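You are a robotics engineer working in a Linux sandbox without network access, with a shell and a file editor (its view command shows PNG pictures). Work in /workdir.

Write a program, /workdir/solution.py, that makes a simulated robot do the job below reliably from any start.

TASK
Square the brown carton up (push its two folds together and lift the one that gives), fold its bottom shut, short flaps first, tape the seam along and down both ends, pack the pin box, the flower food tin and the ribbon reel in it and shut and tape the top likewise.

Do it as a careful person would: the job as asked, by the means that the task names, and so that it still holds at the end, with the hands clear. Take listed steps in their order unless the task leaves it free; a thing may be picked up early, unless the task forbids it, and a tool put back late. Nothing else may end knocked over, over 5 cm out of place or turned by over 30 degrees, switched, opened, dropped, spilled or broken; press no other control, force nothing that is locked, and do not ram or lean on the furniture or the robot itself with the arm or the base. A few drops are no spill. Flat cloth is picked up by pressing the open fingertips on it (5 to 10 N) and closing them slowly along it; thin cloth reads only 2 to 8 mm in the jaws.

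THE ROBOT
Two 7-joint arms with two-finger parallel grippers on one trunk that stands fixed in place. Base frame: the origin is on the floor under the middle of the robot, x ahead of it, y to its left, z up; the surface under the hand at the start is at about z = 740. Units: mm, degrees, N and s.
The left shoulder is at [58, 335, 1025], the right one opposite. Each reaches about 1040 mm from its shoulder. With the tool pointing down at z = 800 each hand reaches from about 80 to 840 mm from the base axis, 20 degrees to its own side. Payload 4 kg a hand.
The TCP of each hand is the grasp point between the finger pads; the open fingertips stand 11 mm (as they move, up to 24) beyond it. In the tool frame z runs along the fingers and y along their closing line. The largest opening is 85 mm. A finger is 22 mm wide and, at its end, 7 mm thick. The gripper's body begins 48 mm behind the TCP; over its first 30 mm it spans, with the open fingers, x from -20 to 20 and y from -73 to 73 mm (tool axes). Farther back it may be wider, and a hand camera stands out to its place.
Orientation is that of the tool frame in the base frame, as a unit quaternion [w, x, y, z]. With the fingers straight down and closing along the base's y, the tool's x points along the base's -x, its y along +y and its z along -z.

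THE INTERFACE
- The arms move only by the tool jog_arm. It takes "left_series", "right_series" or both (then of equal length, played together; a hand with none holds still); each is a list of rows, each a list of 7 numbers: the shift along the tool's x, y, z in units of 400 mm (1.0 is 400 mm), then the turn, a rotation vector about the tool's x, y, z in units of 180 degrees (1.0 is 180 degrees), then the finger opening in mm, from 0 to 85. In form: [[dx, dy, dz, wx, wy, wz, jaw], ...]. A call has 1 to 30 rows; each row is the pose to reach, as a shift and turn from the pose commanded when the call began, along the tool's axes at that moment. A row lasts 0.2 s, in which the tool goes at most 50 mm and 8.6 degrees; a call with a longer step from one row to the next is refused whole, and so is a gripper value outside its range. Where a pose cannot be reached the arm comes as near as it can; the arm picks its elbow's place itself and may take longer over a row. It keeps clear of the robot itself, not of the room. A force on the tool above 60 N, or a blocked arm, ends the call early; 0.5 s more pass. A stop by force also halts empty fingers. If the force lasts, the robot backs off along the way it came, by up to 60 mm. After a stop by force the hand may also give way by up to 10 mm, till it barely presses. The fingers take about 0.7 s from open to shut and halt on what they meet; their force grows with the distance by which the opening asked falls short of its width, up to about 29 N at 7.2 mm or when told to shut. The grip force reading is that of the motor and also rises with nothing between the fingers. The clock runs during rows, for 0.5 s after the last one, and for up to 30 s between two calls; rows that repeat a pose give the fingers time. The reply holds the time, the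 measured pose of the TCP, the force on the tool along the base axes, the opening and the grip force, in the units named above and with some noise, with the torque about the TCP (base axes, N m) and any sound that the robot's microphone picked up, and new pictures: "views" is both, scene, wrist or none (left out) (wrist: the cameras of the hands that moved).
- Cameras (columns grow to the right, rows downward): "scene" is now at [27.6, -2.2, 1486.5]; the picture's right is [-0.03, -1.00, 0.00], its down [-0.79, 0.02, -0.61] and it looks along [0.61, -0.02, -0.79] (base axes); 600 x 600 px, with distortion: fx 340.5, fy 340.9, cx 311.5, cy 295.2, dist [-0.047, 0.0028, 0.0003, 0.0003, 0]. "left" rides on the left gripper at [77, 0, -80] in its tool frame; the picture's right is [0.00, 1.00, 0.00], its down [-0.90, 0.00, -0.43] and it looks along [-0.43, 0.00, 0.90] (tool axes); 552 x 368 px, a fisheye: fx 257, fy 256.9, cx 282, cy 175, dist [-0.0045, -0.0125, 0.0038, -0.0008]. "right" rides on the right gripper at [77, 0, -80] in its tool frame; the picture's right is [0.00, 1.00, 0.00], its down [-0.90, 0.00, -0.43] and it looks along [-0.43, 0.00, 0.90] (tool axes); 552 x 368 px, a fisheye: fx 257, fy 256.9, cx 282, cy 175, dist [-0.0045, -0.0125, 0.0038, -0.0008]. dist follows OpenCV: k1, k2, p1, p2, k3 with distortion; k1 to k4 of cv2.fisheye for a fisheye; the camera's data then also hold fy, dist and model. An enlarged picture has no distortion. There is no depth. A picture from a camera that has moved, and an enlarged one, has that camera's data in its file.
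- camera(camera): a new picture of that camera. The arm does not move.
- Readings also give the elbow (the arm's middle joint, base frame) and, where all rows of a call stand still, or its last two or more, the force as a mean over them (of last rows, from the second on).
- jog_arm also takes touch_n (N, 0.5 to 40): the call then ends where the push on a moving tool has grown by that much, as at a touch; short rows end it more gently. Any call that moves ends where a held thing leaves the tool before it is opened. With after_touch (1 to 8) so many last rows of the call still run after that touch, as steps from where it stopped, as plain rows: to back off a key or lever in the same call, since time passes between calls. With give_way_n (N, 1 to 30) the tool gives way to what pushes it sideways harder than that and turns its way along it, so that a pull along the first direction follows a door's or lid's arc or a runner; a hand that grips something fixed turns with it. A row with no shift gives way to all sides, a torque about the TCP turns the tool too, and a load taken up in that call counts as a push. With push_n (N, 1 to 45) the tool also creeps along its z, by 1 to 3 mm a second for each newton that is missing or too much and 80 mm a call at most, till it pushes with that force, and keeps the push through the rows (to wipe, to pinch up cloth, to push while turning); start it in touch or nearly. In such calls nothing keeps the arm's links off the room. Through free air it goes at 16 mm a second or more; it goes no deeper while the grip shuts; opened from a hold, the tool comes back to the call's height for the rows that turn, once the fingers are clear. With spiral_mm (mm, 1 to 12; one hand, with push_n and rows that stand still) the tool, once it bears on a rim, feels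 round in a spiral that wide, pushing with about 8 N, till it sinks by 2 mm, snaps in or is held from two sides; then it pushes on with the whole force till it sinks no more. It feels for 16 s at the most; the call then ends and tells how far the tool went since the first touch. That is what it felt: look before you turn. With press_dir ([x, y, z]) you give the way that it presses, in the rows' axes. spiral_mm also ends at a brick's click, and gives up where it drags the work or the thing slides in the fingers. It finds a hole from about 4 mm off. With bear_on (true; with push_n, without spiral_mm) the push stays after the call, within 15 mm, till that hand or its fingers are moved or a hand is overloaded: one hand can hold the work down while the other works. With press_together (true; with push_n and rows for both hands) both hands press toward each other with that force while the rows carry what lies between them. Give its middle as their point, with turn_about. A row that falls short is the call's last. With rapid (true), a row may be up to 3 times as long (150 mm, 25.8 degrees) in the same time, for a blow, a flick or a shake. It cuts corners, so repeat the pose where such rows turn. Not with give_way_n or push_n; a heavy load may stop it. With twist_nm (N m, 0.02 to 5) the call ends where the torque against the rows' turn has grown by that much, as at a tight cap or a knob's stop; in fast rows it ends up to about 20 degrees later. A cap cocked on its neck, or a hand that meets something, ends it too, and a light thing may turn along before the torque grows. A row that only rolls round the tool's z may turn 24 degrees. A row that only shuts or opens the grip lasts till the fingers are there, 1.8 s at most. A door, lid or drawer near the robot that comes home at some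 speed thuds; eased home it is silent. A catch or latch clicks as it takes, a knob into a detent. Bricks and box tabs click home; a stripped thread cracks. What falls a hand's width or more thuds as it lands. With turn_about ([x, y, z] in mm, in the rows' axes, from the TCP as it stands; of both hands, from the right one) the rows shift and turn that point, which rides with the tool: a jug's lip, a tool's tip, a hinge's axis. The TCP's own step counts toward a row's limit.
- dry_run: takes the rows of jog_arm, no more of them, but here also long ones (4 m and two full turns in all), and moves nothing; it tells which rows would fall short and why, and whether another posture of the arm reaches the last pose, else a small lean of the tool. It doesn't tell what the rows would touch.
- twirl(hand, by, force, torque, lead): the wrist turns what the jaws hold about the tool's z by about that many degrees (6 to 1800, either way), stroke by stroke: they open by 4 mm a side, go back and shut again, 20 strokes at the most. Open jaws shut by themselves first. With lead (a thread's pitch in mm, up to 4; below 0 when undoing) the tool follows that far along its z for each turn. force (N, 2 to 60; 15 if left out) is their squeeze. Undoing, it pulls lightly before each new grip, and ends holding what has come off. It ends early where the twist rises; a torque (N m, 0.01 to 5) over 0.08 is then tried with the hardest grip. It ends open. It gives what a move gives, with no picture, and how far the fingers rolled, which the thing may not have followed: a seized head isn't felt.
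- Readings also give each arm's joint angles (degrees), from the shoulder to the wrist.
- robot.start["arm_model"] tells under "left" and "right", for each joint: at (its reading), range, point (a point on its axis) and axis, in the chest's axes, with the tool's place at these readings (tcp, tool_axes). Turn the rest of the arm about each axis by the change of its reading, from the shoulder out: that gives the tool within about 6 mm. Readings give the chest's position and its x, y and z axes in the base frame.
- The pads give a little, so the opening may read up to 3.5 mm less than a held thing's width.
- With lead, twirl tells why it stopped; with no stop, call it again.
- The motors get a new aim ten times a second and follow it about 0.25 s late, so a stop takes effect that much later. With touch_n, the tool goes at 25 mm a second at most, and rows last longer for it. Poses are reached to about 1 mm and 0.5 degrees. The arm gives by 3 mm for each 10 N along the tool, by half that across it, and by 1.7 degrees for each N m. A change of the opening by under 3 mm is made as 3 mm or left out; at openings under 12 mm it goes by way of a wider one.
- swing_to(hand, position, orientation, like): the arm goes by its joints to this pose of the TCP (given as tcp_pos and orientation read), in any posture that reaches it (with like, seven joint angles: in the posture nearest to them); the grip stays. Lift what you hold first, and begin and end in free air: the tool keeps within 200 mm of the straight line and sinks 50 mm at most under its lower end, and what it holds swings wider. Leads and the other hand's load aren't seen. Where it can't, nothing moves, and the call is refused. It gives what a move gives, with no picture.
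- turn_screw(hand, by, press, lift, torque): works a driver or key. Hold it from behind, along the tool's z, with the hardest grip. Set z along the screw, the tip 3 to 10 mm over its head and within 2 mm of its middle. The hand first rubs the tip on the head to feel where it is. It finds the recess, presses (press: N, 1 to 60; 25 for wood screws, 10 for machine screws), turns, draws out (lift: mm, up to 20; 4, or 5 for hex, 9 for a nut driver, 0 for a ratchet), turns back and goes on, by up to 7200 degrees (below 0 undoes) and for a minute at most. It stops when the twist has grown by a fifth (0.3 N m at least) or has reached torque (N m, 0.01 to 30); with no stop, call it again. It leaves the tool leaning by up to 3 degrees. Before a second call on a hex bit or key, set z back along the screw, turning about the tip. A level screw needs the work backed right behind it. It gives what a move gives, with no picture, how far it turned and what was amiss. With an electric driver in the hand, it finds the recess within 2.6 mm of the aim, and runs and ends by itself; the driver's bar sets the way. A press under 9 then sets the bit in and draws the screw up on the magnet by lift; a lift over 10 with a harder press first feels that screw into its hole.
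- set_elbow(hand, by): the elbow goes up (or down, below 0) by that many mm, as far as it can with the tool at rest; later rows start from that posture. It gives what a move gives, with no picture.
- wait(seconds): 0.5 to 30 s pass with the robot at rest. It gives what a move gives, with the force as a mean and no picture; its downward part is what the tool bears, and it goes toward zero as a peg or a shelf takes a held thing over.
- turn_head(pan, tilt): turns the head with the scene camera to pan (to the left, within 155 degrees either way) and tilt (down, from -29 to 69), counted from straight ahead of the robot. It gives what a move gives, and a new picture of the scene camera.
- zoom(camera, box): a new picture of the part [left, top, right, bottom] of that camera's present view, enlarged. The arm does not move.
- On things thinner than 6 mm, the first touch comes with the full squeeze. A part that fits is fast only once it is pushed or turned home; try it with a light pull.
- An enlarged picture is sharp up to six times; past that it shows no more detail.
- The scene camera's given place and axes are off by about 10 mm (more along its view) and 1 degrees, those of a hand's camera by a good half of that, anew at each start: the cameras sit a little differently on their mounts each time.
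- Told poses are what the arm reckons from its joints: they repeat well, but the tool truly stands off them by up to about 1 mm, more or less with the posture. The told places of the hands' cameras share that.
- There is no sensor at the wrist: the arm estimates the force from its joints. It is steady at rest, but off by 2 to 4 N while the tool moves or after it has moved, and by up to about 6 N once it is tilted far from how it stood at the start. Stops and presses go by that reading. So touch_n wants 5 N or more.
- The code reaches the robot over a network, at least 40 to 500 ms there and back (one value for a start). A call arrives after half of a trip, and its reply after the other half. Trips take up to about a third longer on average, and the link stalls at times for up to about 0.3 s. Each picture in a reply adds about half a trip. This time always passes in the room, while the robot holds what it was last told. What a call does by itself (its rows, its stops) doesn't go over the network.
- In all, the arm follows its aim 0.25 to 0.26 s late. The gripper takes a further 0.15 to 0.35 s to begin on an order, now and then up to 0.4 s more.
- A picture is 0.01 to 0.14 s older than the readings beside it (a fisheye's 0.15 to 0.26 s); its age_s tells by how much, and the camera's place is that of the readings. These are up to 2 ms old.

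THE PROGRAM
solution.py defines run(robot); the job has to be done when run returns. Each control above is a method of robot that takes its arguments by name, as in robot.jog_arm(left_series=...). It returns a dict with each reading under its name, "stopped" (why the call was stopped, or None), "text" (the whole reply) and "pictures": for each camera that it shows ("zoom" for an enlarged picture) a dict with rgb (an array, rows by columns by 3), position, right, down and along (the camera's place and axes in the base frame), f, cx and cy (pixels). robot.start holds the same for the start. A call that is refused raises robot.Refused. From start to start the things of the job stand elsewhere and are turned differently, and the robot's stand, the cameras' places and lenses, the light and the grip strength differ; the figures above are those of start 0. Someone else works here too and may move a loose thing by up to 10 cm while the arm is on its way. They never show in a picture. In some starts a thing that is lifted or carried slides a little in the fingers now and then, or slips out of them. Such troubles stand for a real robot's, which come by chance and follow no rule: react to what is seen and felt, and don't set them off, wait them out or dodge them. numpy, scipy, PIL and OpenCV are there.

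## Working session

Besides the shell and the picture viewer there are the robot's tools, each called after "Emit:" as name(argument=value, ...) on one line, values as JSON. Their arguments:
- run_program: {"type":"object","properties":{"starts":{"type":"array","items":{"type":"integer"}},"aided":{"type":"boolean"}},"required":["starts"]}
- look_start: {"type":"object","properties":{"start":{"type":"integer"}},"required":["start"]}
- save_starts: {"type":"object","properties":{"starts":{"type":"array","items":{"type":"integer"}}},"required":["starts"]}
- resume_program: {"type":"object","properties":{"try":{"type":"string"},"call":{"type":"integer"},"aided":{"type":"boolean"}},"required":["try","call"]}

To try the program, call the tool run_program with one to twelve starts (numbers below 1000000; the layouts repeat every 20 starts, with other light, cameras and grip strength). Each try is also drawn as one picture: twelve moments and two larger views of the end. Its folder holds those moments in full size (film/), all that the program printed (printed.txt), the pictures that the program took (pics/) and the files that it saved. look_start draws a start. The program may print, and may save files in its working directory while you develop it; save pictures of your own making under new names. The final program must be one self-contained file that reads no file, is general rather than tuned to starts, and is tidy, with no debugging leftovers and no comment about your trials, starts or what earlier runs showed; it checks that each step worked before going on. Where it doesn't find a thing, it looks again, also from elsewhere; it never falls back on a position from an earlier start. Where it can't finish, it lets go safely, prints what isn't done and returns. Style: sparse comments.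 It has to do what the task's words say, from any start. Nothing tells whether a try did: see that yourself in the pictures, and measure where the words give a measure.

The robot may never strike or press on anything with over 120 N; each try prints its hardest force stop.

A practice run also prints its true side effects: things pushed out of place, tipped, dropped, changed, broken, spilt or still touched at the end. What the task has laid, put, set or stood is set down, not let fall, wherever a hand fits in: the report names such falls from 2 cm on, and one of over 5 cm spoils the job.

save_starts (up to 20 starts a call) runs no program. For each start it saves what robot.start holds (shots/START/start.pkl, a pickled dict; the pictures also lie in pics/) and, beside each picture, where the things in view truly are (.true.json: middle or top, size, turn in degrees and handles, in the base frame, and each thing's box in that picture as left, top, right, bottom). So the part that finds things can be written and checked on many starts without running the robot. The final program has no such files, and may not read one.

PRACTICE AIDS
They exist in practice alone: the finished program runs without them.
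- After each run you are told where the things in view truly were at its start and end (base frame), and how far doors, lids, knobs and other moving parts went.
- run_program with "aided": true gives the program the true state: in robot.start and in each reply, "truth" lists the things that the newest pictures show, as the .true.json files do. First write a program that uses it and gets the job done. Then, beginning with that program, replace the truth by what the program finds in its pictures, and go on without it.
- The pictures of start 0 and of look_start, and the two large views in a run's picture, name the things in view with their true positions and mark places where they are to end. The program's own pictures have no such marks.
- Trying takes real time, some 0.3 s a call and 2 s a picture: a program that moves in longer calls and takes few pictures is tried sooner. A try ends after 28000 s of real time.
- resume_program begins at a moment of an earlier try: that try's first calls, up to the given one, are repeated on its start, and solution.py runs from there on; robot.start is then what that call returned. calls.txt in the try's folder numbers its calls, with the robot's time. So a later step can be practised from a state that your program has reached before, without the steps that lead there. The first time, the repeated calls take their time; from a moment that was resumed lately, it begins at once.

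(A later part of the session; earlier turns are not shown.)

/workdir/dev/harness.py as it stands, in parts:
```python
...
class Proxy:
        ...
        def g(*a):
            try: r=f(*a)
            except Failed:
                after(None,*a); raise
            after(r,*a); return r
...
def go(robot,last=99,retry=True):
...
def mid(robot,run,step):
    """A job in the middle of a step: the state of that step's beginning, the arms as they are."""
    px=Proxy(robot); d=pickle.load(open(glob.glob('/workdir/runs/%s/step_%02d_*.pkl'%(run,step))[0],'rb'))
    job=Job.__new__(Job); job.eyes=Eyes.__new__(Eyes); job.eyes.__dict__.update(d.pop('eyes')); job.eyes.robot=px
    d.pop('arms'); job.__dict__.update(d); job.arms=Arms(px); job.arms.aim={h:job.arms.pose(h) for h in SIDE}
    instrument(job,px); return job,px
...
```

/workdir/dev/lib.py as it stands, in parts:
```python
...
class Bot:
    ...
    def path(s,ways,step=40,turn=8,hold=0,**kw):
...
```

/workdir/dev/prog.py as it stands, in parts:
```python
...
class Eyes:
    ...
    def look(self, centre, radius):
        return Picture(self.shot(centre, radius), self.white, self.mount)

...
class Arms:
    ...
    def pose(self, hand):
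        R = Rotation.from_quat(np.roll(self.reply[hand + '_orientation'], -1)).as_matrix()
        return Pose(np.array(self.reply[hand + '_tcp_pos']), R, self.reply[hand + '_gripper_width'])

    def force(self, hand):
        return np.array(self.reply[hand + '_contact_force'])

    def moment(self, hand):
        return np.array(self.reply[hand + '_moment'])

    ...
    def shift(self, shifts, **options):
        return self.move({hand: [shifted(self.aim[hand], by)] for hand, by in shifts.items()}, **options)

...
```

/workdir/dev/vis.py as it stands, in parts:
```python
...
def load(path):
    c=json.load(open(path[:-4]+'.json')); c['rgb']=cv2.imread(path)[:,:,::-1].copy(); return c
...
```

```bash
cd /workdir/runs; sed -n 95,215p 051_start24/calls.txt | awk '{printf "%s:%s:%s ", $1,$2,$4}'; echo; grep -v -E "jog_arm$|zoom$" 051_start24/calls.txt | head -30; ls 051_start24/pics | head -120 | tr '\n' ' '
```

```text
95:224.4:jog_arm 96:225.6:jog_arm 97:225.7:zoom 98:227.4:jog_arm 99:230.6:jog_arm 100:232.1:jog_arm 101:233.9:jog_arm 102:236.4:jog_arm 103:240.4:jog_arm 104:242.4:jog_arm 105:243.4:jog_arm 106:247.6:jog_arm 107:249.7:jog_arm 108:249.8:zoom 109:253.9:jog_arm 110:254.0:zoom 111:257.2:jog_arm 112:261.7:jog_arm 113:263.5:jog_arm 114:267.0:jog_arm 115:268.4:jog_arm 116:270.4:jog_arm 117:271.6:jog_arm 118:272.8:jog_arm 119:274.1:jog_arm 120:275.3:jog_arm 121:278.5:jog_arm 122:284.1:jog_arm 123:285.7:jog_arm 124:287.5:jog_arm 125:289.3:jog_arm 126:291.0:jog_arm 127:293.4:jog_arm 128:296.2:jog_arm 129:299.2:jog_arm 130:302.4:jog_arm 131:305.4:jog_arm 132:311.6:jog_arm 133:312.4:jog_arm 134:313.4:jog_arm 135:315.3:jog_arm 136:318.9:jog_arm 137:320.1:jog_arm 138:322.7:jog_arm 139:323.9:jog_arm 140:325.3:jog_arm 141:327.5:jog_arm 142:329.5:jog_arm 143:330.7:jog_arm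 144:330.8:zoom 145:331.1:zoom 146:332.6:zoom 147:333.5:zoom 148:334.0:zoom 149:334.6:zoom 150:337.8:jog_arm 151:339.0:jog_arm 152:339.1:zoom 153:340.9:jog_arm 154:344.1:jog_arm 155:346.0:jog_arm 156:348.0:jog_arm 157:350.6:jog_arm 158:354.3:jog_arm 159:356.1:jog_arm 160:357.1:jog_arm 161:361.3:jog_arm 162:362.7:jog_arm 163:362.8:zoom 164:366.9:jog_arm 165:367.0:zoom 166:370.2:jog_arm 167:374.0:jog_arm 168:375.8:jog_arm 169:379.3:jog_arm 170:380.7:jog_arm 171:382.7:jog_arm 172:383.9:jog_arm 173:385.1:jog_arm 174:386.3:jog_arm 175:389.6:jog_arm 176:395.4:jog_arm 177:397.2:jog_arm 178:399.0:jog_arm 179:400.8:jog_arm 180:402.5:jog_arm 181:404.9:jog_arm 182:407.7:jog_arm 183:410.7:jog_arm 184:413.9:jog_arm 185:416.9:jog_arm 186:423.2:jog_arm 187:424.0:jog_arm 188:425.1:jog_arm 189:426.9:jog_arm 190:430.5:jog_arm 191:431.7:jog_arm 192:434.4:jog_arm 193:435.6:jog_arm 194:436.9:jog_arm 195:439.0:jog_arm 196:441.0:jog_arm 197:442.2:jog_arm 198:442.3:zoom 199:442.5:zoom 200:444.4:zoom 201:445.4:zoom 202:446.0:zoom 203:446.6:zoom 204:449.8:jog_arm 205:451.1:jog_arm 206:452.3:jog_arm 207:452.4:zoom 208:454.1:jog_arm 209:457.3:jog_arm 210:459.4:jog_arm 211:462.0:jog_arm 212:463.8:jog_arm 213:468.1:jog_arm 214:470.1:jog_arm 215:471.3:jog_arm 
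1 1.3 s turn_head
000_left.json 000_left.png 000_right.json 000_right.png 000_scene.json 000_scene.png 001_scene.json 001_scene.png 003_zoom.json 003_zoom.png 006_zoom.json 006_zoom.png 008_zoom.json 008_zoom.png 011_zoom.json 011_zoom.png 012_zoom.json 012_zoom.png 013_zoom.json 013_zoom.png 015_zoom.json 015_zoom.png 016_zoom.json 016_zoom.png 017_zoom.json 017_zoom.png 021_zoom.json 021_zoom.png 029_zoom.json 029_zoom.png 030_zoom.json 030_zoom.png 034_zoom.json 034_zoom.png 048_zoom.json 048_zoom.png 064_zoom.json 064_zoom.png 068_zoom.json 068_zoom.png 080_zoom.json 080_zoom.png 084_zoom.json 084_zoom.png 094_zoom.json 094_zoom.png 099_zoom.json 099_zoom.png 108_zoom.json 108_zoom.png 112_zoom.json 112_zoom.png 120_zoom.json 120_zoom.png 123_zoom.json 123_zoom.png 136_zoom.json 136_zoom.png 139_zoom.json 139_zoom.png 177_zoom.json 177_zoom.png 178_zoom.json 178_zoom.png 179_zoom.json 179_zoom.png 181_zoom.json 181_zoom.png 182_zoom.json 182_zoom.png 183_zoom.json 183_zoom.png 186_zoom.json 186_zoom.png 198_zoom.json 198_zoom.png 200_zoom.json 200_zoom.png 237_zoom.json 237_zoom.png 238_zoom.json 238_zoom.png 239_zoom.json 239_zoom.png 240_zoom.json 240_zoom.png 241_zoom.json 241_zoom.png 242_zoom.json 242_zoom.png 246_zoom.json 246_zoom.png 258_zoom.json 258_zoom.png 260_zoom.json 260_zoom.png 294_zoom.json 294_zoom.png 295_zoom.json 295_zoom.png 296_zoom.json 296_zoom.png 297_zoom.json 297_zoom.png 298_zoom.json 298_zoom.png 299_zoom.json 299_zoom.png 303_zoom.json 303_zoom.png 315_zoom.json 315_zoom.png 317_zoom.json 317_zoom.png 
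```

View /workdir/runs/051_start24/film.png

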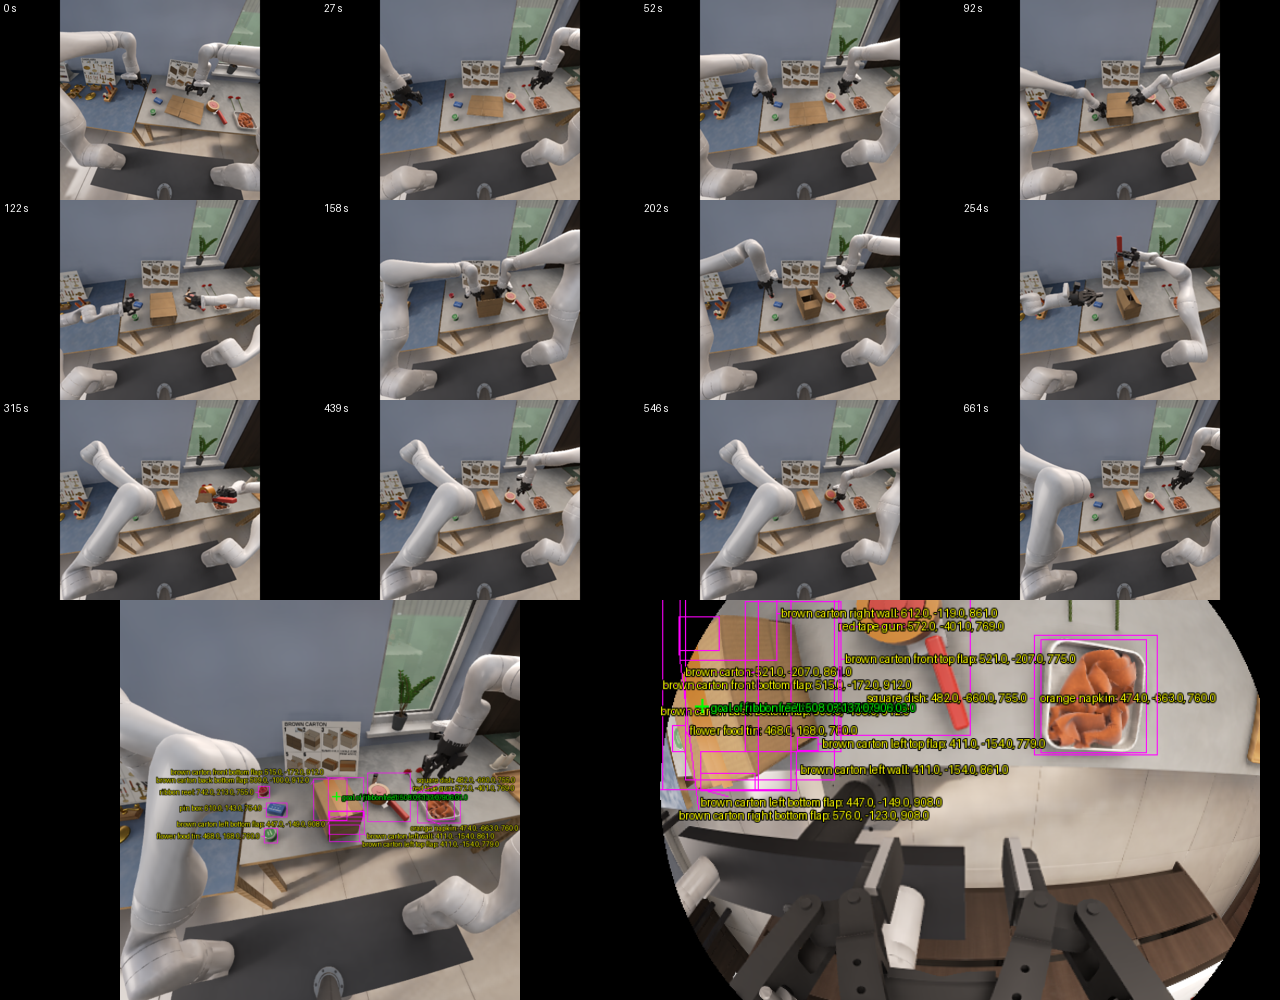

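```bash
cd /workdir; cp solution.py dev/solution_051.py; cat > solution.py <<'EOF'
import sys; sys.path.insert(0,'/workdir/dev')
from harness import *
def run(robot): go(robot,last=6,retry=False)
EOF
```

```text
(no output)
```

View /workdir/runs/051_start38/film.png

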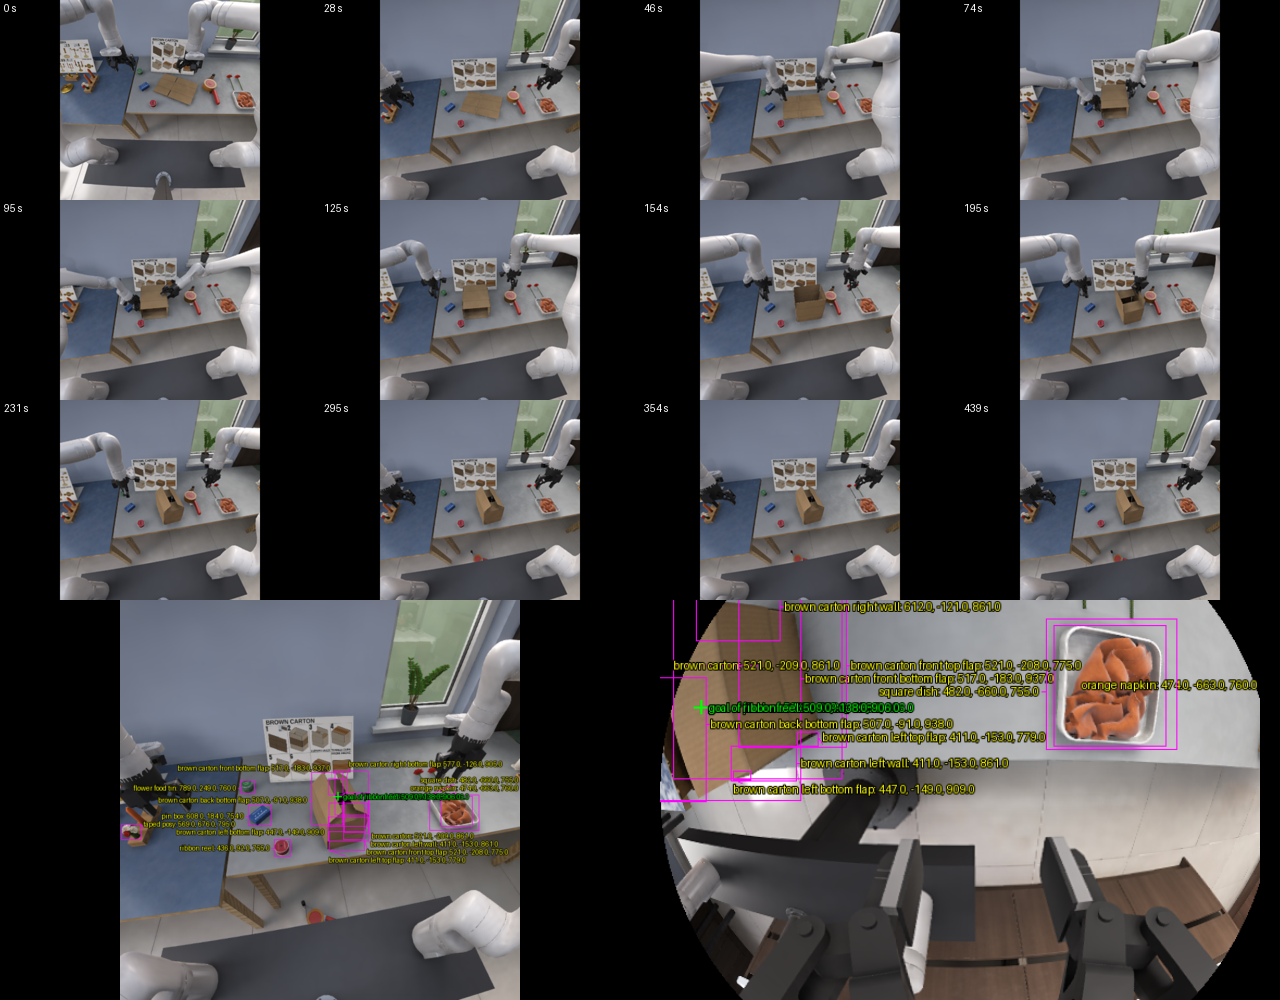

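Emit:
run_program(starts=[24,38], aided=true)

```text
start 24: the program ran to its end; ended at 323 s after 132 calls; force stops 0; side effects: tape gun is still touched; picture: runs/052_start24/film.png
truly, at the start (base frame, mm): brown carton middle [580.0, -61.0, 742.0], turned -106.0 degrees; pin box middle [610.0, 143.0, 754.0], turned 65.0 degrees; brown carton inside top [538.0, -48.0, 813.0], turned -106.0 degrees; flower food tin middle [468.0, 168.0, 760.0], turned -161.0 degrees; ribbon reel middle [742.0, 213.0, 755.0], turned -147.0 degrees; brown carton back wall middle [542.0, -195.0, 751.0], turned to 178.0 degrees (shut 90.0, open 0.0); brown carton back bottom flap middle [459.0, -171.0, 751.0], turned to 0.0 degrees (shut 90.0, open 0.0); brown carton back top flap middle [625.0, -219.0, 751.0], turned to 0.0 degrees (shut 90.0, open 0.0); brown carton front bottom flap middle [498.0, -37.0, 742.0], turned to 0.0 degrees (shut 90.0, open 0.0); brown carton left wall middle [589.0, -32.0, 748.0], turned to 2.0 degrees (shut 90.0, open 0.0); brown carton left bottom flap middle [510.0, -9.0, 748.0], turned to 0.0 degrees (shut 90.0, open 0.0); brown carton front top flap middle [663.0, -84.0, 742.0], turned to 0.0 degrees (shut 90.0, open 0.0); brown carton left top flap middle [668.0, -54.0, 748.0], turned to 0.0 degrees (shut 90.0, open 0.0); red tape gun middle [565.0, -409.0, 769.0], turned 15.0 degrees; carton leaflet middle [906.0, -133.0, 873.0], turned -101.0 degrees
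truly, at the end (base frame, mm): brown carton middle [521.0, -205.0, 861.0], turned 9.0 degrees; pin box middle [610.0, 143.0, 754.0], turned 65.0 degrees; brown carton inside top [509.0, -134.0, 906.0], turned 9.0 degrees; flower food tin middle [468.0, 168.0, 760.0], turned -161.0 degrees; ribbon reel middle [742.0, 213.0, 755.0], turned -147.0 degrees; red tape gun middle [358.0, -158.0, 1058.0], turned 9.0 degrees; brown carton back bottom flap middle [510.0, -98.0, 912.0], turned to 90.3 degrees (shut 90.0, open 0.0); brown carton back wall middle [504.0, -62.0, 861.0], turned to 92.8 degrees (shut 90.0, open 0.0); brown carton left bottom flap middle [447.0, -146.0, 908.0], turned to 90.0 degrees (shut 90.0, open 0.0); brown carton front bottom flap middle [515.0, -170.0, 912.0], turned to 90.3 degrees (shut 90.0, open 0.0); brown carton left wall middle [412.0, -150.0, 861.0], turned to 87.2 degrees (shut 90.0, open 0.0); brown carton back top flap middle [504.0, -62.0, 775.0], turned to -0.1 degrees (shut 90.0, open 0.0); brown carton left top flap middle [412.0, -150.0, 779.0], turned to 0.0 degrees (shut 90.0, open 0.0); brown carton front top flap middle [521.0, -205.0, 775.0], turned to 0.7 degrees (shut 90.0, open 0.0)
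truly, parts that move: brown carton back wall turns from 90 (shut) to 0 (open) degrees: 178 at the start, 45 to 178 on the way, 92.8 at the end; brown carton back bottom flap turns from 90 (shut) to 0 (open) degrees: 0 at the start, 0 to 90.4 on the way, 90.3 at the end; brown carton back top flap turns from 90 (shut) to 0 (open) degrees: 0 at the start, -0.3 to 0.2 on the way, -0.1 at the end; brown carton front bottom flap turns from 90 (shut) to 0 (open) degrees: 0 at the start, -0.1 to 90.4 on the way, 90.3 at the end; brown carton left wall turns from 90 (shut) to 0 (open) degrees: 2 at the start, 2 to 135 on the way, 87.2 at the end; brown carton left bottom flap turns from 90 (shut) to 0 (open) degrees: 0 at the start, 0 to 148.5 on the way, 90 at the end; brown carton front top flap turns from 90 (shut) to 0 (open) degrees: 0 at the start, 0 to 1.1 on the way, 0.7 at the end; brown carton left top flap turns from 90 (shut) to 0 (open) degrees: 0 at the start, 0 to 0 on the way, 0 at the end
FAILED a pose is out of reach

start 38: the program ran to its end; ended at 373 s after 153 calls; force stops 0; side effects: none; picture: runs/052_start38/film.png
truly, at the start (base frame, mm): pin box middle [608.0, 184.0, 754.0], turned 132.0 degrees; brown carton inside top [597.0, -17.0, 813.0], turned -114.0 degrees; flower food tin middle [789.0, 249.0, 760.0], turned -75.0 degrees; ribbon reel middle [436.0, 92.0, 755.0], turned -175.0 degrees; brown carton back bottom flap middle [502.0, -127.0, 751.0], turned to 0.0 degrees (shut 90.0, open 0.0); brown carton back wall middle [580.0, -163.0, 751.0], turned to 178.0 degrees (shut 90.0, open 0.0); brown carton back top flap middle [659.0, -199.0, 751.0], turned to 0.0 degrees (shut 90.0, open 0.0); brown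 carton front bottom flap middle [559.0, 0.0, 742.0], turned to 0.0 degrees (shut 90.0, open 0.0); brown carton left bottom flap middle [575.0, 26.0, 748.0], turned to 0.0 degrees (shut 90.0, open 0.0); brown carton left wall middle [650.0, -8.0, 748.0], turned to 2.0 degrees (shut 90.0, open 0.0); brown carton front top flap middle [717.0, -71.0, 742.0], turned to 0.0 degrees (shut 90.0, open 0.0); brown carton left top flap middle [725.0, -42.0, 748.0], turned to 0.0 degrees (shut 90.0, open 0.0); red tape gun middle [586.0, -401.0, 769.0], turned 1.0 degrees; carton leaflet middle [887.0, -76.0, 873.0], turned -96.0 degrees
truly, at the end (base frame, mm): brown carton middle [520.0, -207.0, 861.0], turned 8.0 degrees; pin box middle [608.0, 184.0, 754.0], turned 132.0 degrees; brown carton inside top [510.0, -136.0, 906.0], turned 8.0 degrees; flower food tin middle [789.0, 249.0, 760.0], turned -75.0 degrees; ribbon reel middle [436.0, 92.0, 755.0], turned -175.0 degrees; brown carton back wall middle [503.0, -65.0, 861.0], turned to 91.3 degrees (shut 90.0, open 0.0); brown carton front bottom flap middle [515.0, -172.0, 912.0], turned to 90.3 degrees (shut 90.0, open 0.0); brown carton back bottom flap middle [508.0, -100.0, 912.0], turned to 90.4 degrees (shut 90.0, open 0.0); red tape gun middle [588.0, -375.0, 769.0], turned -2.0 degrees; brown carton left bottom flap middle [446.0, -146.0, 908.0], turned to 90.4 degrees (shut 90.0, open 0.0); brown carton right bottom flap middle [577.0, -126.0, 903.0], turned to 98.9 degrees (shut 90.0, open 0.0); brown carton front top flap middle [520.0, -207.0, 775.0], turned to 0.8 degrees (shut 90.0, open 0.0); brown carton back top flap middle [503.0, -65.0, 775.0], turned to 0.1 degrees (shut 90.0, open 0.0); brown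 carton left wall middle [411.0, -150.0, 861.0], turned to 88.7 degrees (shut 90.0, open 0.0); brown carton right wall middle [612.0, -121.0, 861.0], turned to 88.7 degrees (shut 90.0, open 0.0); brown carton left top flap middle [411.0, -150.0, 779.0], turned to 0.0 degrees (shut 90.0, open 0.0)
truly, parts that move: brown carton back bottom flap turns from 90 (shut) to 0 (open) degrees: 0 at the start, 0 to 90.4 on the way, 90.4 at the end; brown carton back wall turns from 90 (shut) to 0 (open) degrees: 178 at the start, 45 to 178 on the way, 91.3 at the end; brown carton back top flap turns from 90 (shut) to 0 (open) degrees: 0 at the start, -1.2 to 0.4 on the way, 0.1 at the end; brown carton front bottom flap turns from 90 (shut) to 0 (open) degrees: 0 at the start, 0 to 90.3 on the way, 90.3 at the end; brown carton left bottom flap turns from 90 (shut) to 0 (open) degrees: 0 at the start, 0 to 138.5 on the way, 90.4 at the end; brown carton left wall turns from 90 (shut) to 0 (open) degrees: 2 at the start, 2 to 135 on the way, 88.7 at the end; brown carton front top flap turns from 90 (shut) to 0 (open) degrees: 0 at the start, 0 to 2.3 on the way, 0.8 at the end; brown carton left top flap turns from 90 (shut) to 0 (open) degrees: 0 at the start, 0 to 0 on the way, 0 at the end
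== end t=373.0 real=702
```

```bash
cd /workdir/runs; tail -36 052_start24/moves.txt | cut -c1-420; grep edge 052_start*/log.txt; awk '$2>225 && $2<275' 051_start38/calls.txt | tr '\n' ';'
```

```text
[228.2] fold_long:1210 | l7 [502 -78 973] F[0.3 -1.1 0.4] M[12 7 -18] w0.0 q[-14 67 -94 96 70 49 -4] | r7 [523 -190 973] F[-1.7 -1.7 0.5] M[-10 -1 1] w0.0 q[-41 52 -65 87 4 64 86]
[229.3] fold_long:1211 | l2 [493 -26 1024] F[-0.1 -0.9 -0.6] M[12 5 -9] w0.0 q[-22 64 -101 98 62 54 1] | r2 [531 -242 1025] F[-0.8 -2.3 -1. ] M[7 -11 8] w0.0 q[-45 50 -68 78 4 76 87]
[231.1] stand_by:883>fly:627 | l6 [512 136 1011] F[1.6 -0.5 -1.5] M[7 34 -7] w0.0 q[-14 54 -90 77 55 97 15] | r6 [512 -404 1011] F[0.6 -1. 0.4] M[16 0 -11] w0.0 q[-44 33 -57 84 27 78 85]
[237.6] stand_by:883>fly:627 | l14 [512 137 1011] F[1.5 -1.9 0. ] M[25 38 3] w0.0 q[-14 54 -90 77 55 97 15] | r14 [512 -403 1010] F[0.4 -1.4 0.9] M[13 -4 -4] w0.0 q[-30 26 -31 84 13 74 -2]
[238.8] approach:873>fly:627 | r3 [524 -438 897] F[3. -2.1 0.2] M[30 52 4] w49.6 q[-33 35 -32 92 21 58 11]
[240.7] tape:1389>take_gun:1228 | r2 [524 -438 833] F[1.2 -1.2 1.8] M[5 22 -7] w50.0 q[-32 41 -30 97 25 49 7]
[244.6] tape:1389>take_gun:1229 | r13 [523 -438 768] F[0.1 -1.5 0.9] M[19 -7 10] w49.6 q[-29 47 -25 100 29 40 4]
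[246.2] take_gun:1231>grip:637 | r1 [523 -438 769] F[0.7 -1.8 3.6] M[23 17 15] w22.0 q[-29 47 -25 100 29 40 4]
[248.0] tape:1389>take_gun:1235 | r6 [522 -438 943] F[1.3 -1.5 -3.1] M[-4 55 3] w22.0 q[-34 32 -34 88 19 66 12]
[250.1] tape:1389>take_gun:1237 | r6 [460 -374 1043] F[0.3 -1.8 -5.3] M[5 24 -21] w22.0 q[-34 17 -37 90 11 76 11]
[253.4] right_gun:1270>fly:627 | l13 [406 54 1109] F[-2. 0. 0.3] M[2 17 4] w0.0 q[-51 80 -112 128 73 20 -4] | r13 [451 -350 1130] F[1.1 0.9 -3.5] M[7 27 -11] w22.0 q[-21 12 -23 79 4 90 -81]
[255.4] tape:1391>right_gun:1272 | l6 [422 -35 1109] F[-1.9 -3.7 -1.3] M[-12 8 19] w0.0 q[-39 52 -84 125 73 -15 -13] | r6 [431 -150 1200] F[-1.1 -2.5 -2.8] M[8 11 3] w22.0 q[-27 16 -30 78 -36 94 -84]
[256.4] tape:1391>right_gun:1273 | l2 [432 -94 1109] F[-0.9 -1.9 -0.4] M[-5 5 -4] w0.0 q[-27 47 -75 120 62 -21 -6]
[260.7] tape:1391>right_gun:1274 | (l F[-3.7 2.5 3.2]) | r18 [432 -153 1199] F[0. -7.3 -5.4] M[-63 26 7] w22.0 q[-39 43 -37 106 -70 97 -44]
[263.5] tape:1391>right_gun:1275 | l4 [405 63 1109] F[-0.8 -0.9 -0.8] M[-9 9 -5] w0.0 q[-59 49 -85 128 111 -26 -46]
[267.3] tape:1393>fly:627 | r7 [705 -101 1194] F[-1.3 -4.9 -2.3] M[-71 29 9] w22.0 q[-14 70 -33 38 -74 95 -84]
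[270.0] lay_tape:1345>run_roller:1298 | r7 [699 -104 1048] F[-0.4 -3.9 -2.8] M[-53 39 25] w22.0 q[-15 79 -30 42 -69 97 -71]
[275.1] hold_lid:1305>fly:627 | l17 [483 12 1026] F[-0.8 0.6 -0.7] M[-18 -12 -9] w56.0 q[66 26 35 82 175 -65 -43] | (r F[-1.3 -4.2 -2.6])
[276.8] lay_tape:1347>hold_lid:1306 | l5 [482 -138 991] F[1. -2.2 -2.5] M[20 -1 6] w56.0 q[76 48 52 58 155 -77 -44]
[280.4] lay_tape:1347>hold_lid:1307 | l12 [483 -138 934] F[-2.8 0.2 11.3] M[11 -10 -11] w57.2 q[77 50 51 66 153 -68 -43]
[281.8] tape_far_end:1317>run_roller:1298 | (l F[-2.9 0.3 11.1]) | r4 [687 -106 1048] F[-2.1 -2.7 -2.2] M[-33 34 -21] w22.0 q[-16 78 -30 46 -69 96 -68]
[283.8] tape_far_end:1320>run_roller:1298 | (l F[-3. 0.3 11.2]) | r7 [672 -109 1049] F[2.2 -2.6 -2.8] M[-22 -26 3] w22.0 q[-17 76 -30 52 -68 96 -64]
[285.0] tape_far_end:1320>run_roller:1298 | (l F[-3.1 0.3 11.2]) | r3 [669 -109 1049] F[4. -0.9 -3.3] M[-7 -54 5] w22.0 q[-18 75 -30 53 -68 95 -63] !! heard: rip
[286.2] tape_far_end:1320>run_roller:1298 | (l F[-3.1 0.2 11.2]) | r3 [667 -110 1049] F[3.5 -1.5 -2.4] M[-10 -66 -4] w22.4 q[-18 75 -30 54 -68 95 -62]
[289.4] tape_far_end:1326>run_roller:1298 | (l F[-3.2 0.3 11.3]) | r13 [657 -111 1086] F[3.1 -2.3 -3.7] M[-9 -38 -17] w22.4 q[-19 71 -31 57 -69 95 -61] !! heard: rip, rip
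[295.2] lay_tape:1351>run_roller:1298 | (l F[-3. 0.2 11.1]) | r26 [594 -120 1114] F[-1.6 -4.4 -0.9] M[-25 35 0] w22.0 q[-23 64 -34 69 -65 96 -42] !! heard: rip
[297.1] lay_tape:1353>run_roller:1298 | (l F[-2.9 0.2 11.1]) | r6 [574 -124 1113] F[-0.8 -3.6 3.8] M[-33 -4 7] w22.0 q[-25 63 -34 73 -64 95 -37]
[298.9] lay_tape:1353>run_roller:1298 | (l F[-2.9 0.2 11. ]) | r6 [552 -128 1111] F[1. -2.4 5.7] M[-38 -16 32] w22.0 q[-27 61 -34 78 -64 95 -32] !! heard: rip
[300.7] lay_tape:1353>run_roller:1298 | (l F[-2.8 0.2 11. ]) | r6 [532 -131 1112] F[-0.4 -2.5 4.8] M[-35 -2 18] w22.0 q[-28 60 -34 83 -63 94 -30] !! heard: rip
[302.2] lay_tape:1356>leave_lid:1311 | l10 [482 -124 972] F[1.6 -1.8 -1.5] M[32 14 -4] w54.8 q[77 47 52 64 154 -72 -43] !! stopped in row 3 (left hand): the held thing left the tool; the commanded pose is now the measured one
[304.8] lay_tape:1356>leave_lid:1311 | l9 [482 52 995] F[0. -0.9 -2.7] M[7 -15 -2] w55.2 q[77 30 58 91 161 -60 -27]
[307.6] lay_tape:1353>run_roller:1298 | r11 [482 -138 1108] F[-0.6 -3.9 4.4] M[-27 -1 5] w22.0 q[-32 56 -35 93 -61 93 -19] !! heard: rip
[310.6] lay_tape:1353>run_roller:1298 | r12 [427 -148 1102] F[-0.2 -2.3 4.8] M[-28 -10 13] w22.0 q[-36 54 -36 102 -58 92 -8] !! heard: rip
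[313.8] lay_tape:1353>run_roller:1298 | r13 [368 -157 1091] F[-0.5 -3.5 3.2] M[-30 -9 12] w22.0 q[-41 52 -37 112 -54 90 6] !! heard: rip, rip, rip
[316.8] lay_tape:1353>run_roller:1298 | r12 [313 -166 1076] F[-0.8 -2.7 4.1] M[-21 -14 32] w22.0 q[-45 51 -37 120 -49 87 18] !! heard: rip, rip
[323.1] hold_lid:1305>fly:627 | l30 [523 37 1017] F[1. -2.3 -3.2] M[16 20 -10] w55.2 q[65 68 117 85 92 -117 -175] !! left hand out of reach, approached as far as the arm can: row 26 (row 26: joint 6, 7 at its end (1 is at the shoulder); short by 2.0 mm and 7.0 degrees)
052_start24/log.txt:  edge 361 leaflet [ 816.1 -112.6  872. ] white [148.4 140.5 137.8]
052_start38/log.txt:  edge 361 leaflet [796.4 -65.3 872. ] white [131.  135.9 143. ]
96 231.2 s jog_arm;97 232.6 s jog_arm;98 232.7 s zoom;99 234.5 s jog_arm;100 235.6 s jog_arm;101 235.7 s zoom;102 237.8 s jog_arm;103 241.0 s jog_arm;104 242.4 s jog_arm;105 244.3 s jog_arm;106 246.3 s jog_arm;107 247.1 s jog_arm;108 247.9 s jog_arm;109 249.2 s jog_arm;110 250.0 s jog_arm;111 252.8 s jog_arm;112 253.0 s zoom;113 253.2 s zoom;114 254.4 s zoom;115 255.5 s zoom;116 256.3 s zoom;117 257.2 s zoom;118 265.3 s jog_arm;119 265.4 s zoom;120 267.6 s jog_arm;
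```

```bash
cd /workdir/runs; awk -F'[][]' '$2>225' 052_start38/moves.txt | cut -c1-330 | head -70
```

```text
[226.0] stand_by:883>fly:627 | l6 [510 134 1013] F[0.5 -0.3 0.2] M[12 1 8] w0.0 q[-11 42 -68 77 38 85 27] | r6 [511 -407 1011] F[1.3 -0.7 -1. ] M[10 22 -14] w0.0 q[-48 39 -70 84 36 83 78]
[232.6] stand_by:883>fly:627 | l14 [511 136 1012] F[-0.1 0.6 1. ] M[-5 -11 12] w0.0 q[-11 42 -67 77 38 85 27] | r14 [511 -405 1011] F[1.3 -0.6 -0.5] M[18 8 9] w0.0 q[-38 28 -44 84 20 76 -8]
[233.8] approach:873>fly:627 | r3 [541 -419 897] F[0.7 -0.2 0.1] M[6 21 -15] w50.3 q[-35 39 -40 90 28 61 -11]
[235.9] take_gun:1227>approach:877 | r2 [540 -418 958] F[1.5 -1. 0.1] M[27 34 0] w50.3 q[-36 35 -42 85 24 69 -8]
[237.0] approach:873>fly:627 | r2 [541 -389 898] F[1.4 0.5 -0.2] M[7 23 -18] w50.3 q[-31 38 -40 91 27 61 -17]
[239.0] tape:1389>take_gun:1228 | r2 [542 -389 832] F[1.8 0.9 -0.8] M[-17 28 11] w50.3 q[-29 43 -36 95 30 52 -20]
[242.2] tape:1389>take_gun:1229 | r13 [542 -389 767] F[1.2 -1.4 -0.6] M[18 32 -1] w50.3 q[-27 49 -32 97 35 44 -24]
[243.6] take_gun:1231>grip:637 | r1 [542 -389 769] F[1.4 -2.4 3.5] M[28 -9 -9] w21.8 q[-27 49 -32 98 35 43 -24]
[245.5] tape:1389>take_gun:1235 | r6 [541 -389 942] F[1.2 -0.3 -5.6] M[0 50 -16] w21.8 q[-32 35 -40 86 24 68 -15]
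[247.3] tape:1389>take_gun:1237 | r6 [460 -376 1042] F[1.1 0.1 -4.8] M[0 49 -16] w21.8 q[-42 20 -48 90 15 77 -10]
[250.2] right_gun:1270>fly:627 | l11 [406 54 1110] F[1.1 -0.3 -0.7] M[-25 18 -19] w0.0 q[-55 69 -102 128 27 8 40] | r11 [450 -351 1129] F[1.7 -0.3 -5.3] M[57 52 -1] w21.8 q[-29 12 -33 79 6 90 -83]
[252.0] tape:1391>right_gun:1272 | l6 [422 -34 1110] F[0.3 -0.4 1.2] M[4 29 1] w0.0 q[-39 61 -93 125 26 -5 38] | r6 [430 -150 1199] F[1.7 0.8 -7.7] M[36 33 40] w21.8 q[-34 17 -40 78 -33 92 -86]
[253.0] tape:1391>right_gun:1273 | l2 [432 -94 1109] F[-0.2 0.3 1. ] M[0 16 11] w0.0 q[-28 58 -87 120 24 -10 37] | (r F[1.1 0.3 -7.2])
[257.2] tape:1391>right_gun:1274 | (l F[-0.7 4.6 2.2]) | r18 [432 -153 1198] F[3.6 -5.5 -8.8] M[-43 -30 46] w21.8 q[-46 47 -47 106 -67 89 -46]
[258.7] tape:1391>right_gun:1275 | l4 [404 64 1109] F[-0.1 -2.4 -0.2] M[-7 -4 23] w0.0 q[-57 70 -103 129 28 9 39] | (r F[2.9 -0.1 -5.9])
[263.0] tape:1393>fly:627 | r7 [703 -109 1195] F[1.8 0.8 -6.6] M[11 -20 47] w21.8 q[-18 70 -41 42 -67 91 -83]
[265.7] lay_tape:1345>run_roller:1298 | r7 [697 -110 1051] F[1.9 0.3 -6. ] M[24 -10 39] w21.8 q[-18 78 -37 45 -61 92 -71]
[269.8] hold_lid:1305>fly:627 | l17 [480 11 1027] F[-0.8 0. 0.4] M[1 6 17] w56.6 q[6 43 -75 80 56 87 93] | (r F[2.2 0.4 -6.1])
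[271.6] lay_tape:1347>hold_lid:1306 | l5 [480 -139 992] F[0.4 -0.5 0.3] M[11 9 16] w56.6 q[31 55 -66 56 63 92 92] | (r F[2.4 0.5 -5.8])
[274.6] lay_tape:1347>hold_lid:1307 | l12 [481 -140 934] F[0.2 -0.5 12. ] M[5 15 25] w58.5 q[30 58 -65 63 66 85 87] | (r F[2.2 0.3 -6.2])
[276.2] tape_far_end:1317>run_roller:1298 | (l F[0.2 -0.3 12. ]) | r4 [686 -112 1051] F[2.8 1.5 -5.9] M[15 -20 63] w21.8 q[-19 77 -37 49 -61 91 -69]
[278.2] tape_far_end:1320>run_roller:1298 | (l F[0.1 0. 11.9]) | r7 [670 -114 1052] F[6.9 1.7 -5.1] M[27 -90 58] w21.8 q[-21 75 -37 54 -61 90 -66]
[279.4] tape_far_end:1320>run_roller:1298 | (l F[-0.1 -0.1 11.8]) | r3 [667 -115 1052] F[7.9 1.6 -4.2] M[9 -103 55] w21.8 q[-21 74 -37 55 -61 90 -65] !! heard: rip
[280.7] tape_far_end:1320>run_roller:1298 | (l F[-1.3 -0.1 11.6]) | r3 [665 -116 1052] F[7.6 1.3 -5.4] M[25 -116 37] w21.8 q[-22 74 -37 56 -60 90 -64]
[281.9] tape_far_end:1320>run_roller:1298 | (l F[-1.3 0. 11.6]) | r3 [664 -116 1052] F[8.2 1.1 -4.8] M[24 -125 41] w22.2 q[-22 74 -37 56 -60 90 -64]
[285.1] tape_far_end:1326>run_roller:1298 | (l F[-1.7 0. 11.7]) | r13 [653 -117 1088] F[7.7 0.5 -5.2] M[8 -112 51] w22.2 q[-23 70 -38 59 -61 90 -63] !! heard: rip, rip
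[291.0] lay_tape:1351>run_roller:1298 | (l F[-1.5 0. 11.4]) | r26 [591 -125 1116] F[5. -1.4 -3. ] M[35 -64 51] w21.8 q[-28 64 -42 71 -59 89 -44] !! heard: rip
[292.8] lay_tape:1353>run_roller:1298 | (l F[-1.3 0. 11.3]) | r6 [570 -127 1116] F[4. -0.2 1.6] M[24 -58 60] w21.8 q[-30 63 -42 76 -58 88 -39]
[294.6] lay_tape:1353>run_roller:1298 | (l F[-1.2 -0.1 11.3]) | r6 [548 -130 1114] F[2.2 1. 1.7] M[31 -37 54] w21.8 q[-32 61 -43 80 -58 87 -34] !! heard: rip
[296.5] lay_tape:1353>run_roller:1298 | (l F[-1.3 -0.1 11.3]) | r6 [529 -133 1114] F[2.9 -0.5 1.5] M[34 -49 32] w21.8 q[-34 60 -43 85 -58 87 -32] !! heard: rip
[298.2] lay_tape:1356>leave_lid:1311 | l10 [480 -126 973] F[1. -1. -0.4] M[22 8 -1] w56.6 q[28 55 -67 62 64 89 90] !! stopped in row 3 (left hand): the held thing left the tool; the commanded pose is now the measured one
[300.6] lay_tape:1356>leave_lid:1311 | l9 [480 51 996] F[-0.8 -1.1 -0.9] M[17 -10 2] w56.6 q[-2 43 -77 89 58 81 91]
[303.4] lay_tape:1353>run_roller:1298 | r11 [479 -139 1111] F[2.9 0. 4.1] M[4 -68 40] w21.8 q[-38 57 -44 95 -57 85 -23] !! heard: rip
[306.5] lay_tape:1353>run_roller:1298 | r12 [423 -147 1104] F[3.3 1.2 1.8] M[24 -68 60] w21.8 q[-43 55 -45 105 -55 84 -12] !! heard: rip
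[309.7] lay_tape:1353>run_roller:1298 | r13 [364 -156 1093] F[3.6 -0.2 1.1] M[12 -70 65] w21.8 q[-49 54 -47 115 -51 81 1] !! heard: rip, rip
[312.8] lay_tape:1353>run_roller:1298 | r12 [310 -163 1078] F[3.3 0.7 -0.2] M[30 -56 56] w21.8 q[-54 53 -48 123 -47 78 13] !! heard: rip
[319.4] hold_lid:1305>fly:627 | l30 [529 31 1022] F[0. 0.7 1.2] M[-2 20 19] w56.6 q[1 30 -37 81 4 59 -86]
[321.3] hold_lid:1305>fly:627 | l6 [539 28 1028] F[-1.5 0.6 0.2] M[-2 -5 16] w56.6 q[4 30 -27 79 -8 60 -121]
[323.1] lay_tape:1357>hold_lid:1306 | l5 [538 -123 992] F[-0.2 0.5 0.9] M[-4 5 1] w56.6 q[23 41 -24 66 -1 57 -136]
[326.1] lay_tape:1357>hold_lid:1307 | l12 [539 -124 935] F[-2.7 1.3 12.9] M[26 20 14] w57.3 q[23 44 -24 72 -2 48 -134]
[328.1] lay_tape:1359>run_roller:1298 | (l F[-2.3 0.6 12.8]) | r7 [291 -165 1072] F[1.3 0. 0.6] M[7 -66 46] w21.8 q[-55 54 -48 126 -46 77 18] !! heard: rip
[335.5] tape_near_end:1335>run_roller:1298 | (l F[-2.1 0.3 12.7]) | r30 [218 -175 987] F[2.2 0.1 -6.3] M[1 45 38] w21.8 q[-61 66 -45 135 -31 61 46]
[337.2] tape_near_end:1335>run_roller:1298 | (l F[-2.1 0.3 12.8]) | r5 [214 -176 976] F[2.3 -0.3 -6.6] M[28 16 34] w21.8 q[-62 68 -44 135 -29 60 48]
[343.8] lay_tape:1360>tape_near_end:1337 | (l F[0.8 -1.1 11.2]) | r30 [226 -174 945] F[-3.3 0.2 -6.3] M[9 73 44] w21.8 q[-59 72 -41 132 -28 58 49] !! heard: rip, rip, rip
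[348.6] lay_tape:1363>run_roller:1298 | (l F[0.3 -0.6 11.4]) | r21 [214 -176 1100] F[2.3 0.5 -7.5] M[34 -9 42] w21.8 q[-64 45 -48 137 -44 80 23] !! heard: snap
[349.8] lay_tape:1366>leave_lid:1311 | l10 [538 -110 973] F[-0.9 -1.3 -0.8] M[16 4 8] w56.6 q[22 40 -24 71 -3 53 -134] | (r F[2.2 0.4 -7.4]) !! stopped in row 3 (left hand): the held thing left the tool; the commanded pose is now the measured one
[352.2] lay_tape:1366>leave_lid:1311 | l9 [539 68 997] F[-0.2 -1. 0.6] M[20 4 8] w56.6 q[-2 30 -28 86 -10 55 -114] | (r F[2. 0. -7.3])
[353.9] tape:1399 | r5 [214 -347 1160] F[2.5 0.7 -5.6] M[10 18 31] w21.8 q[-85 42 -49 114 -31 113 7]
[357.8] set_down:1242>fly:627 | r13 [540 -390 1009] F[1.5 0. -5.6] M[-6 49 -6] w21.8 q[-32 32 -42 79 21 77 -12]
[359.1] tape:1400>set_down:1243 | r3 [540 -390 889] F[0.9 -0.1 -3.7] M[-6 47 -11] w21.8 q[-31 39 -39 92 27 60 -18]
[362.5] tape:1400>set_down:1244 | r10 [541 -389 780] F[2.7 -1.1 -5.5] M[6 65 4] w21.8 q[-27 48 -33 97 34 45 -23]
[363.7] tape:1400>set_down:1246 | r3 [540 -389 771] F[1.5 -0.5 -4.7] M[13 62 2] w21.8 q[-27 49 -32 97 35 44 -24]
[365.1] set_down:1247>grip:637 | r1 [541 -390 770] F[0.8 -0.3 -1.1] M[1 7 -4] w49.9 q[-27 49 -32 97 35 44 -24]
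[367.3] tape:1400>set_down:1249 | r4 [541 -390 899] F[1. -0.4 -1.2] M[10 15 -5] w49.9 q[-31 38 -40 90 27 61 -17]
[373.0] stand_by:883>fly:627 | l25 [510 135 1011] F[0. 0. 1.4] M[-3 -2 6] w56.6 q[-10 41 -66 77 37 85 37] | r25 [510 -406 1011] F[1.8 0.4 -0.3] M[-2 21 0] w49.9 q[-37 28 -43 85 19 75 -9]
```

```bash
cd /workdir; awk '$2>222 && $2<252' runs/052_start38/calls.txt | tr '\n' ';'; ls runs/052_start38/step*; ls runs/052_start24/step*;  awk '$2>228 && $2<252' runs/052_start24/calls.txt | tr '\n' ';'; grep -l "slipped" runs/*/printed.txt runs/*/log.txt; cat dev/vis.py | head -40; python3 - <<'EOF'
import pickle
d=pickle.load(open('/workdir/runs/052_start38/z20.pkl','rb'))
print(d['truth'].get('red tape gun'))
EOF
```

```text
91 223.1 s jog_arm;92 224.2 s jog_arm;93 226.0 s jog_arm;94 226.2 s zoom;95 232.6 s jog_arm;96 233.8 s jog_arm;97 234.0 s zoom;98 235.9 s jog_arm;99 237.0 s jog_arm;100 237.2 s zoom;101 239.0 s jog_arm;102 242.2 s jog_arm;103 243.6 s jog_arm;104 245.5 s jog_arm;105 247.3 s jog_arm;106 250.2 s jog_arm;runs/052_start38/step_00_1.2.pkl
runs/052_start38/step_01_9.7.pkl
runs/052_start38/step_02_17.5.pkl
runs/052_start38/step_03_121.9.pkl
runs/052_start38/step_04_149.8.pkl
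runs/052_start38/step_05_181.1.pkl
runs/052_start38/step_06_226.0.pkl
runs/052_start38/step_07_373.0.pkl
runs/052_start24/step_00_1.3.pkl
runs/052_start24/step_01_9.7.pkl
runs/052_start24/step_02_18.1.pkl
runs/052_start24/step_03_126.7.pkl
runs/052_start24/step_04_153.5.pkl
runs/052_start24/step_05_185.3.pkl
runs/052_start24/step_06_231.1.pkl
92 228.2 s jog_arm;93 229.3 s jog_arm;94 231.1 s jog_arm;95 231.2 s zoom;96 237.6 s jog_arm;97 238.8 s jog_arm;98 239.0 s zoom;99 240.7 s jog_arm;100 244.6 s jog_arm;101 246.2 s jog_arm;102 248.0 s jog_arm;103 250.1 s jog_arm;runs/041_start16/printed.txt
runs/044_start5/printed.txt
runs/048_start10/printed.txt
runs/051_start37/printed.txt
runs/051_start38/printed.txt
runs/044_start5/log.txt
runs/048_start10/log.txt
import sys,json,pickle,glob,time; sys.path.insert(0,'/workdir/dev')
from prog import *
import prog
np.set_printoptions(precision=1, suppress=True, linewidth=200)
def load(path):
    c=json.load(open(path[:-4]+'.json')); c['rgb']=cv2.imread(path)[:,:,::-1].copy(); return c
def q2m(q): return Rotation.from_quat(np.roll(q,-1)).as_matrix()
COL={PLAIN:(255,255,0),CARD:(0,255,0),TAPE:(0,255,255),RED:(255,0,255),BLUE:(0,128,255),GREEN:(0,0,255),DARK:(0,255,0),WHITE:(0,0,255)}
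def draw(shot,pic,items,scale=1,im=None):
    if im is None: im=cv2.resize(shot['rgb'][:,:,::-1],None,fx=scale,fy=scale,interpolation=cv2.INTER_CUBIC)
    for model,place in items:
        pts,ac,a,b=visible_edges(model,(pic.eye-place.p)@place.R,4)
        uv=(pic.project(pts@place.R.T+place.p)+.5)*scale-.5
        for p,x,y in zip(uv,a,b):
            if abs(p).max()<5000: cv2.circle(im,(int(round(p[0])),int(round(p[1]))),0 if scale<1.5 else 1,COL[max(x,y) if x!=y else PLAIN],-1)
    return im
def zl(run,n):
    d=pickle.load(open(glob.glob('/workdir/runs/%03d_*/z%02d.pkl'%(run,n))[0],'rb')); d['shot']['rgb']=cv2.imdecode(d['shot']['rgb'],1); return d
def st(run,i=None):
    fs=sorted(glob.glob('/workdir/runs/%03d_*/step_*.pkl'%run)); 
    if i is not None: fs=[f for f in fs if int(f.split('_')[-2])==i]
    return pickle.load(open(fs[-1],'rb'))
None
```

```bash
cd /workdir; cat > solution.py <<'EOF'
import sys; sys.path.insert(0,'/workdir/dev')
from harness import *
def gun(job,px,tag):
    t=job.arms.pose('right'); job.eyes.look(t.p,260); g=px.truth.get('red tape gun')
    print(tag,'%.1f'%px.t,'tcp',t.p,g and {k:g[k] for k in ('centre','yaw','tilt','handles')},job.arms.force('right'),job.arms.moment('right')*100,'z%02d'%px.n)
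def run(robot):
    job,px=mid(robot,'052_start38',6); a=job.arms; a.aim['right']=a.aim['right']._replace(jaw=0)
    gun(job,px,'gripped')
    for k in (15,15,20,25,25,35,40):
        a.shift({'right':Z*k},step=8); gun(job,px,'lift')
    a.shift({'right':Z*0},hold=20); gun(job,px,'wait')
EOF
```

```text
(no output)
```

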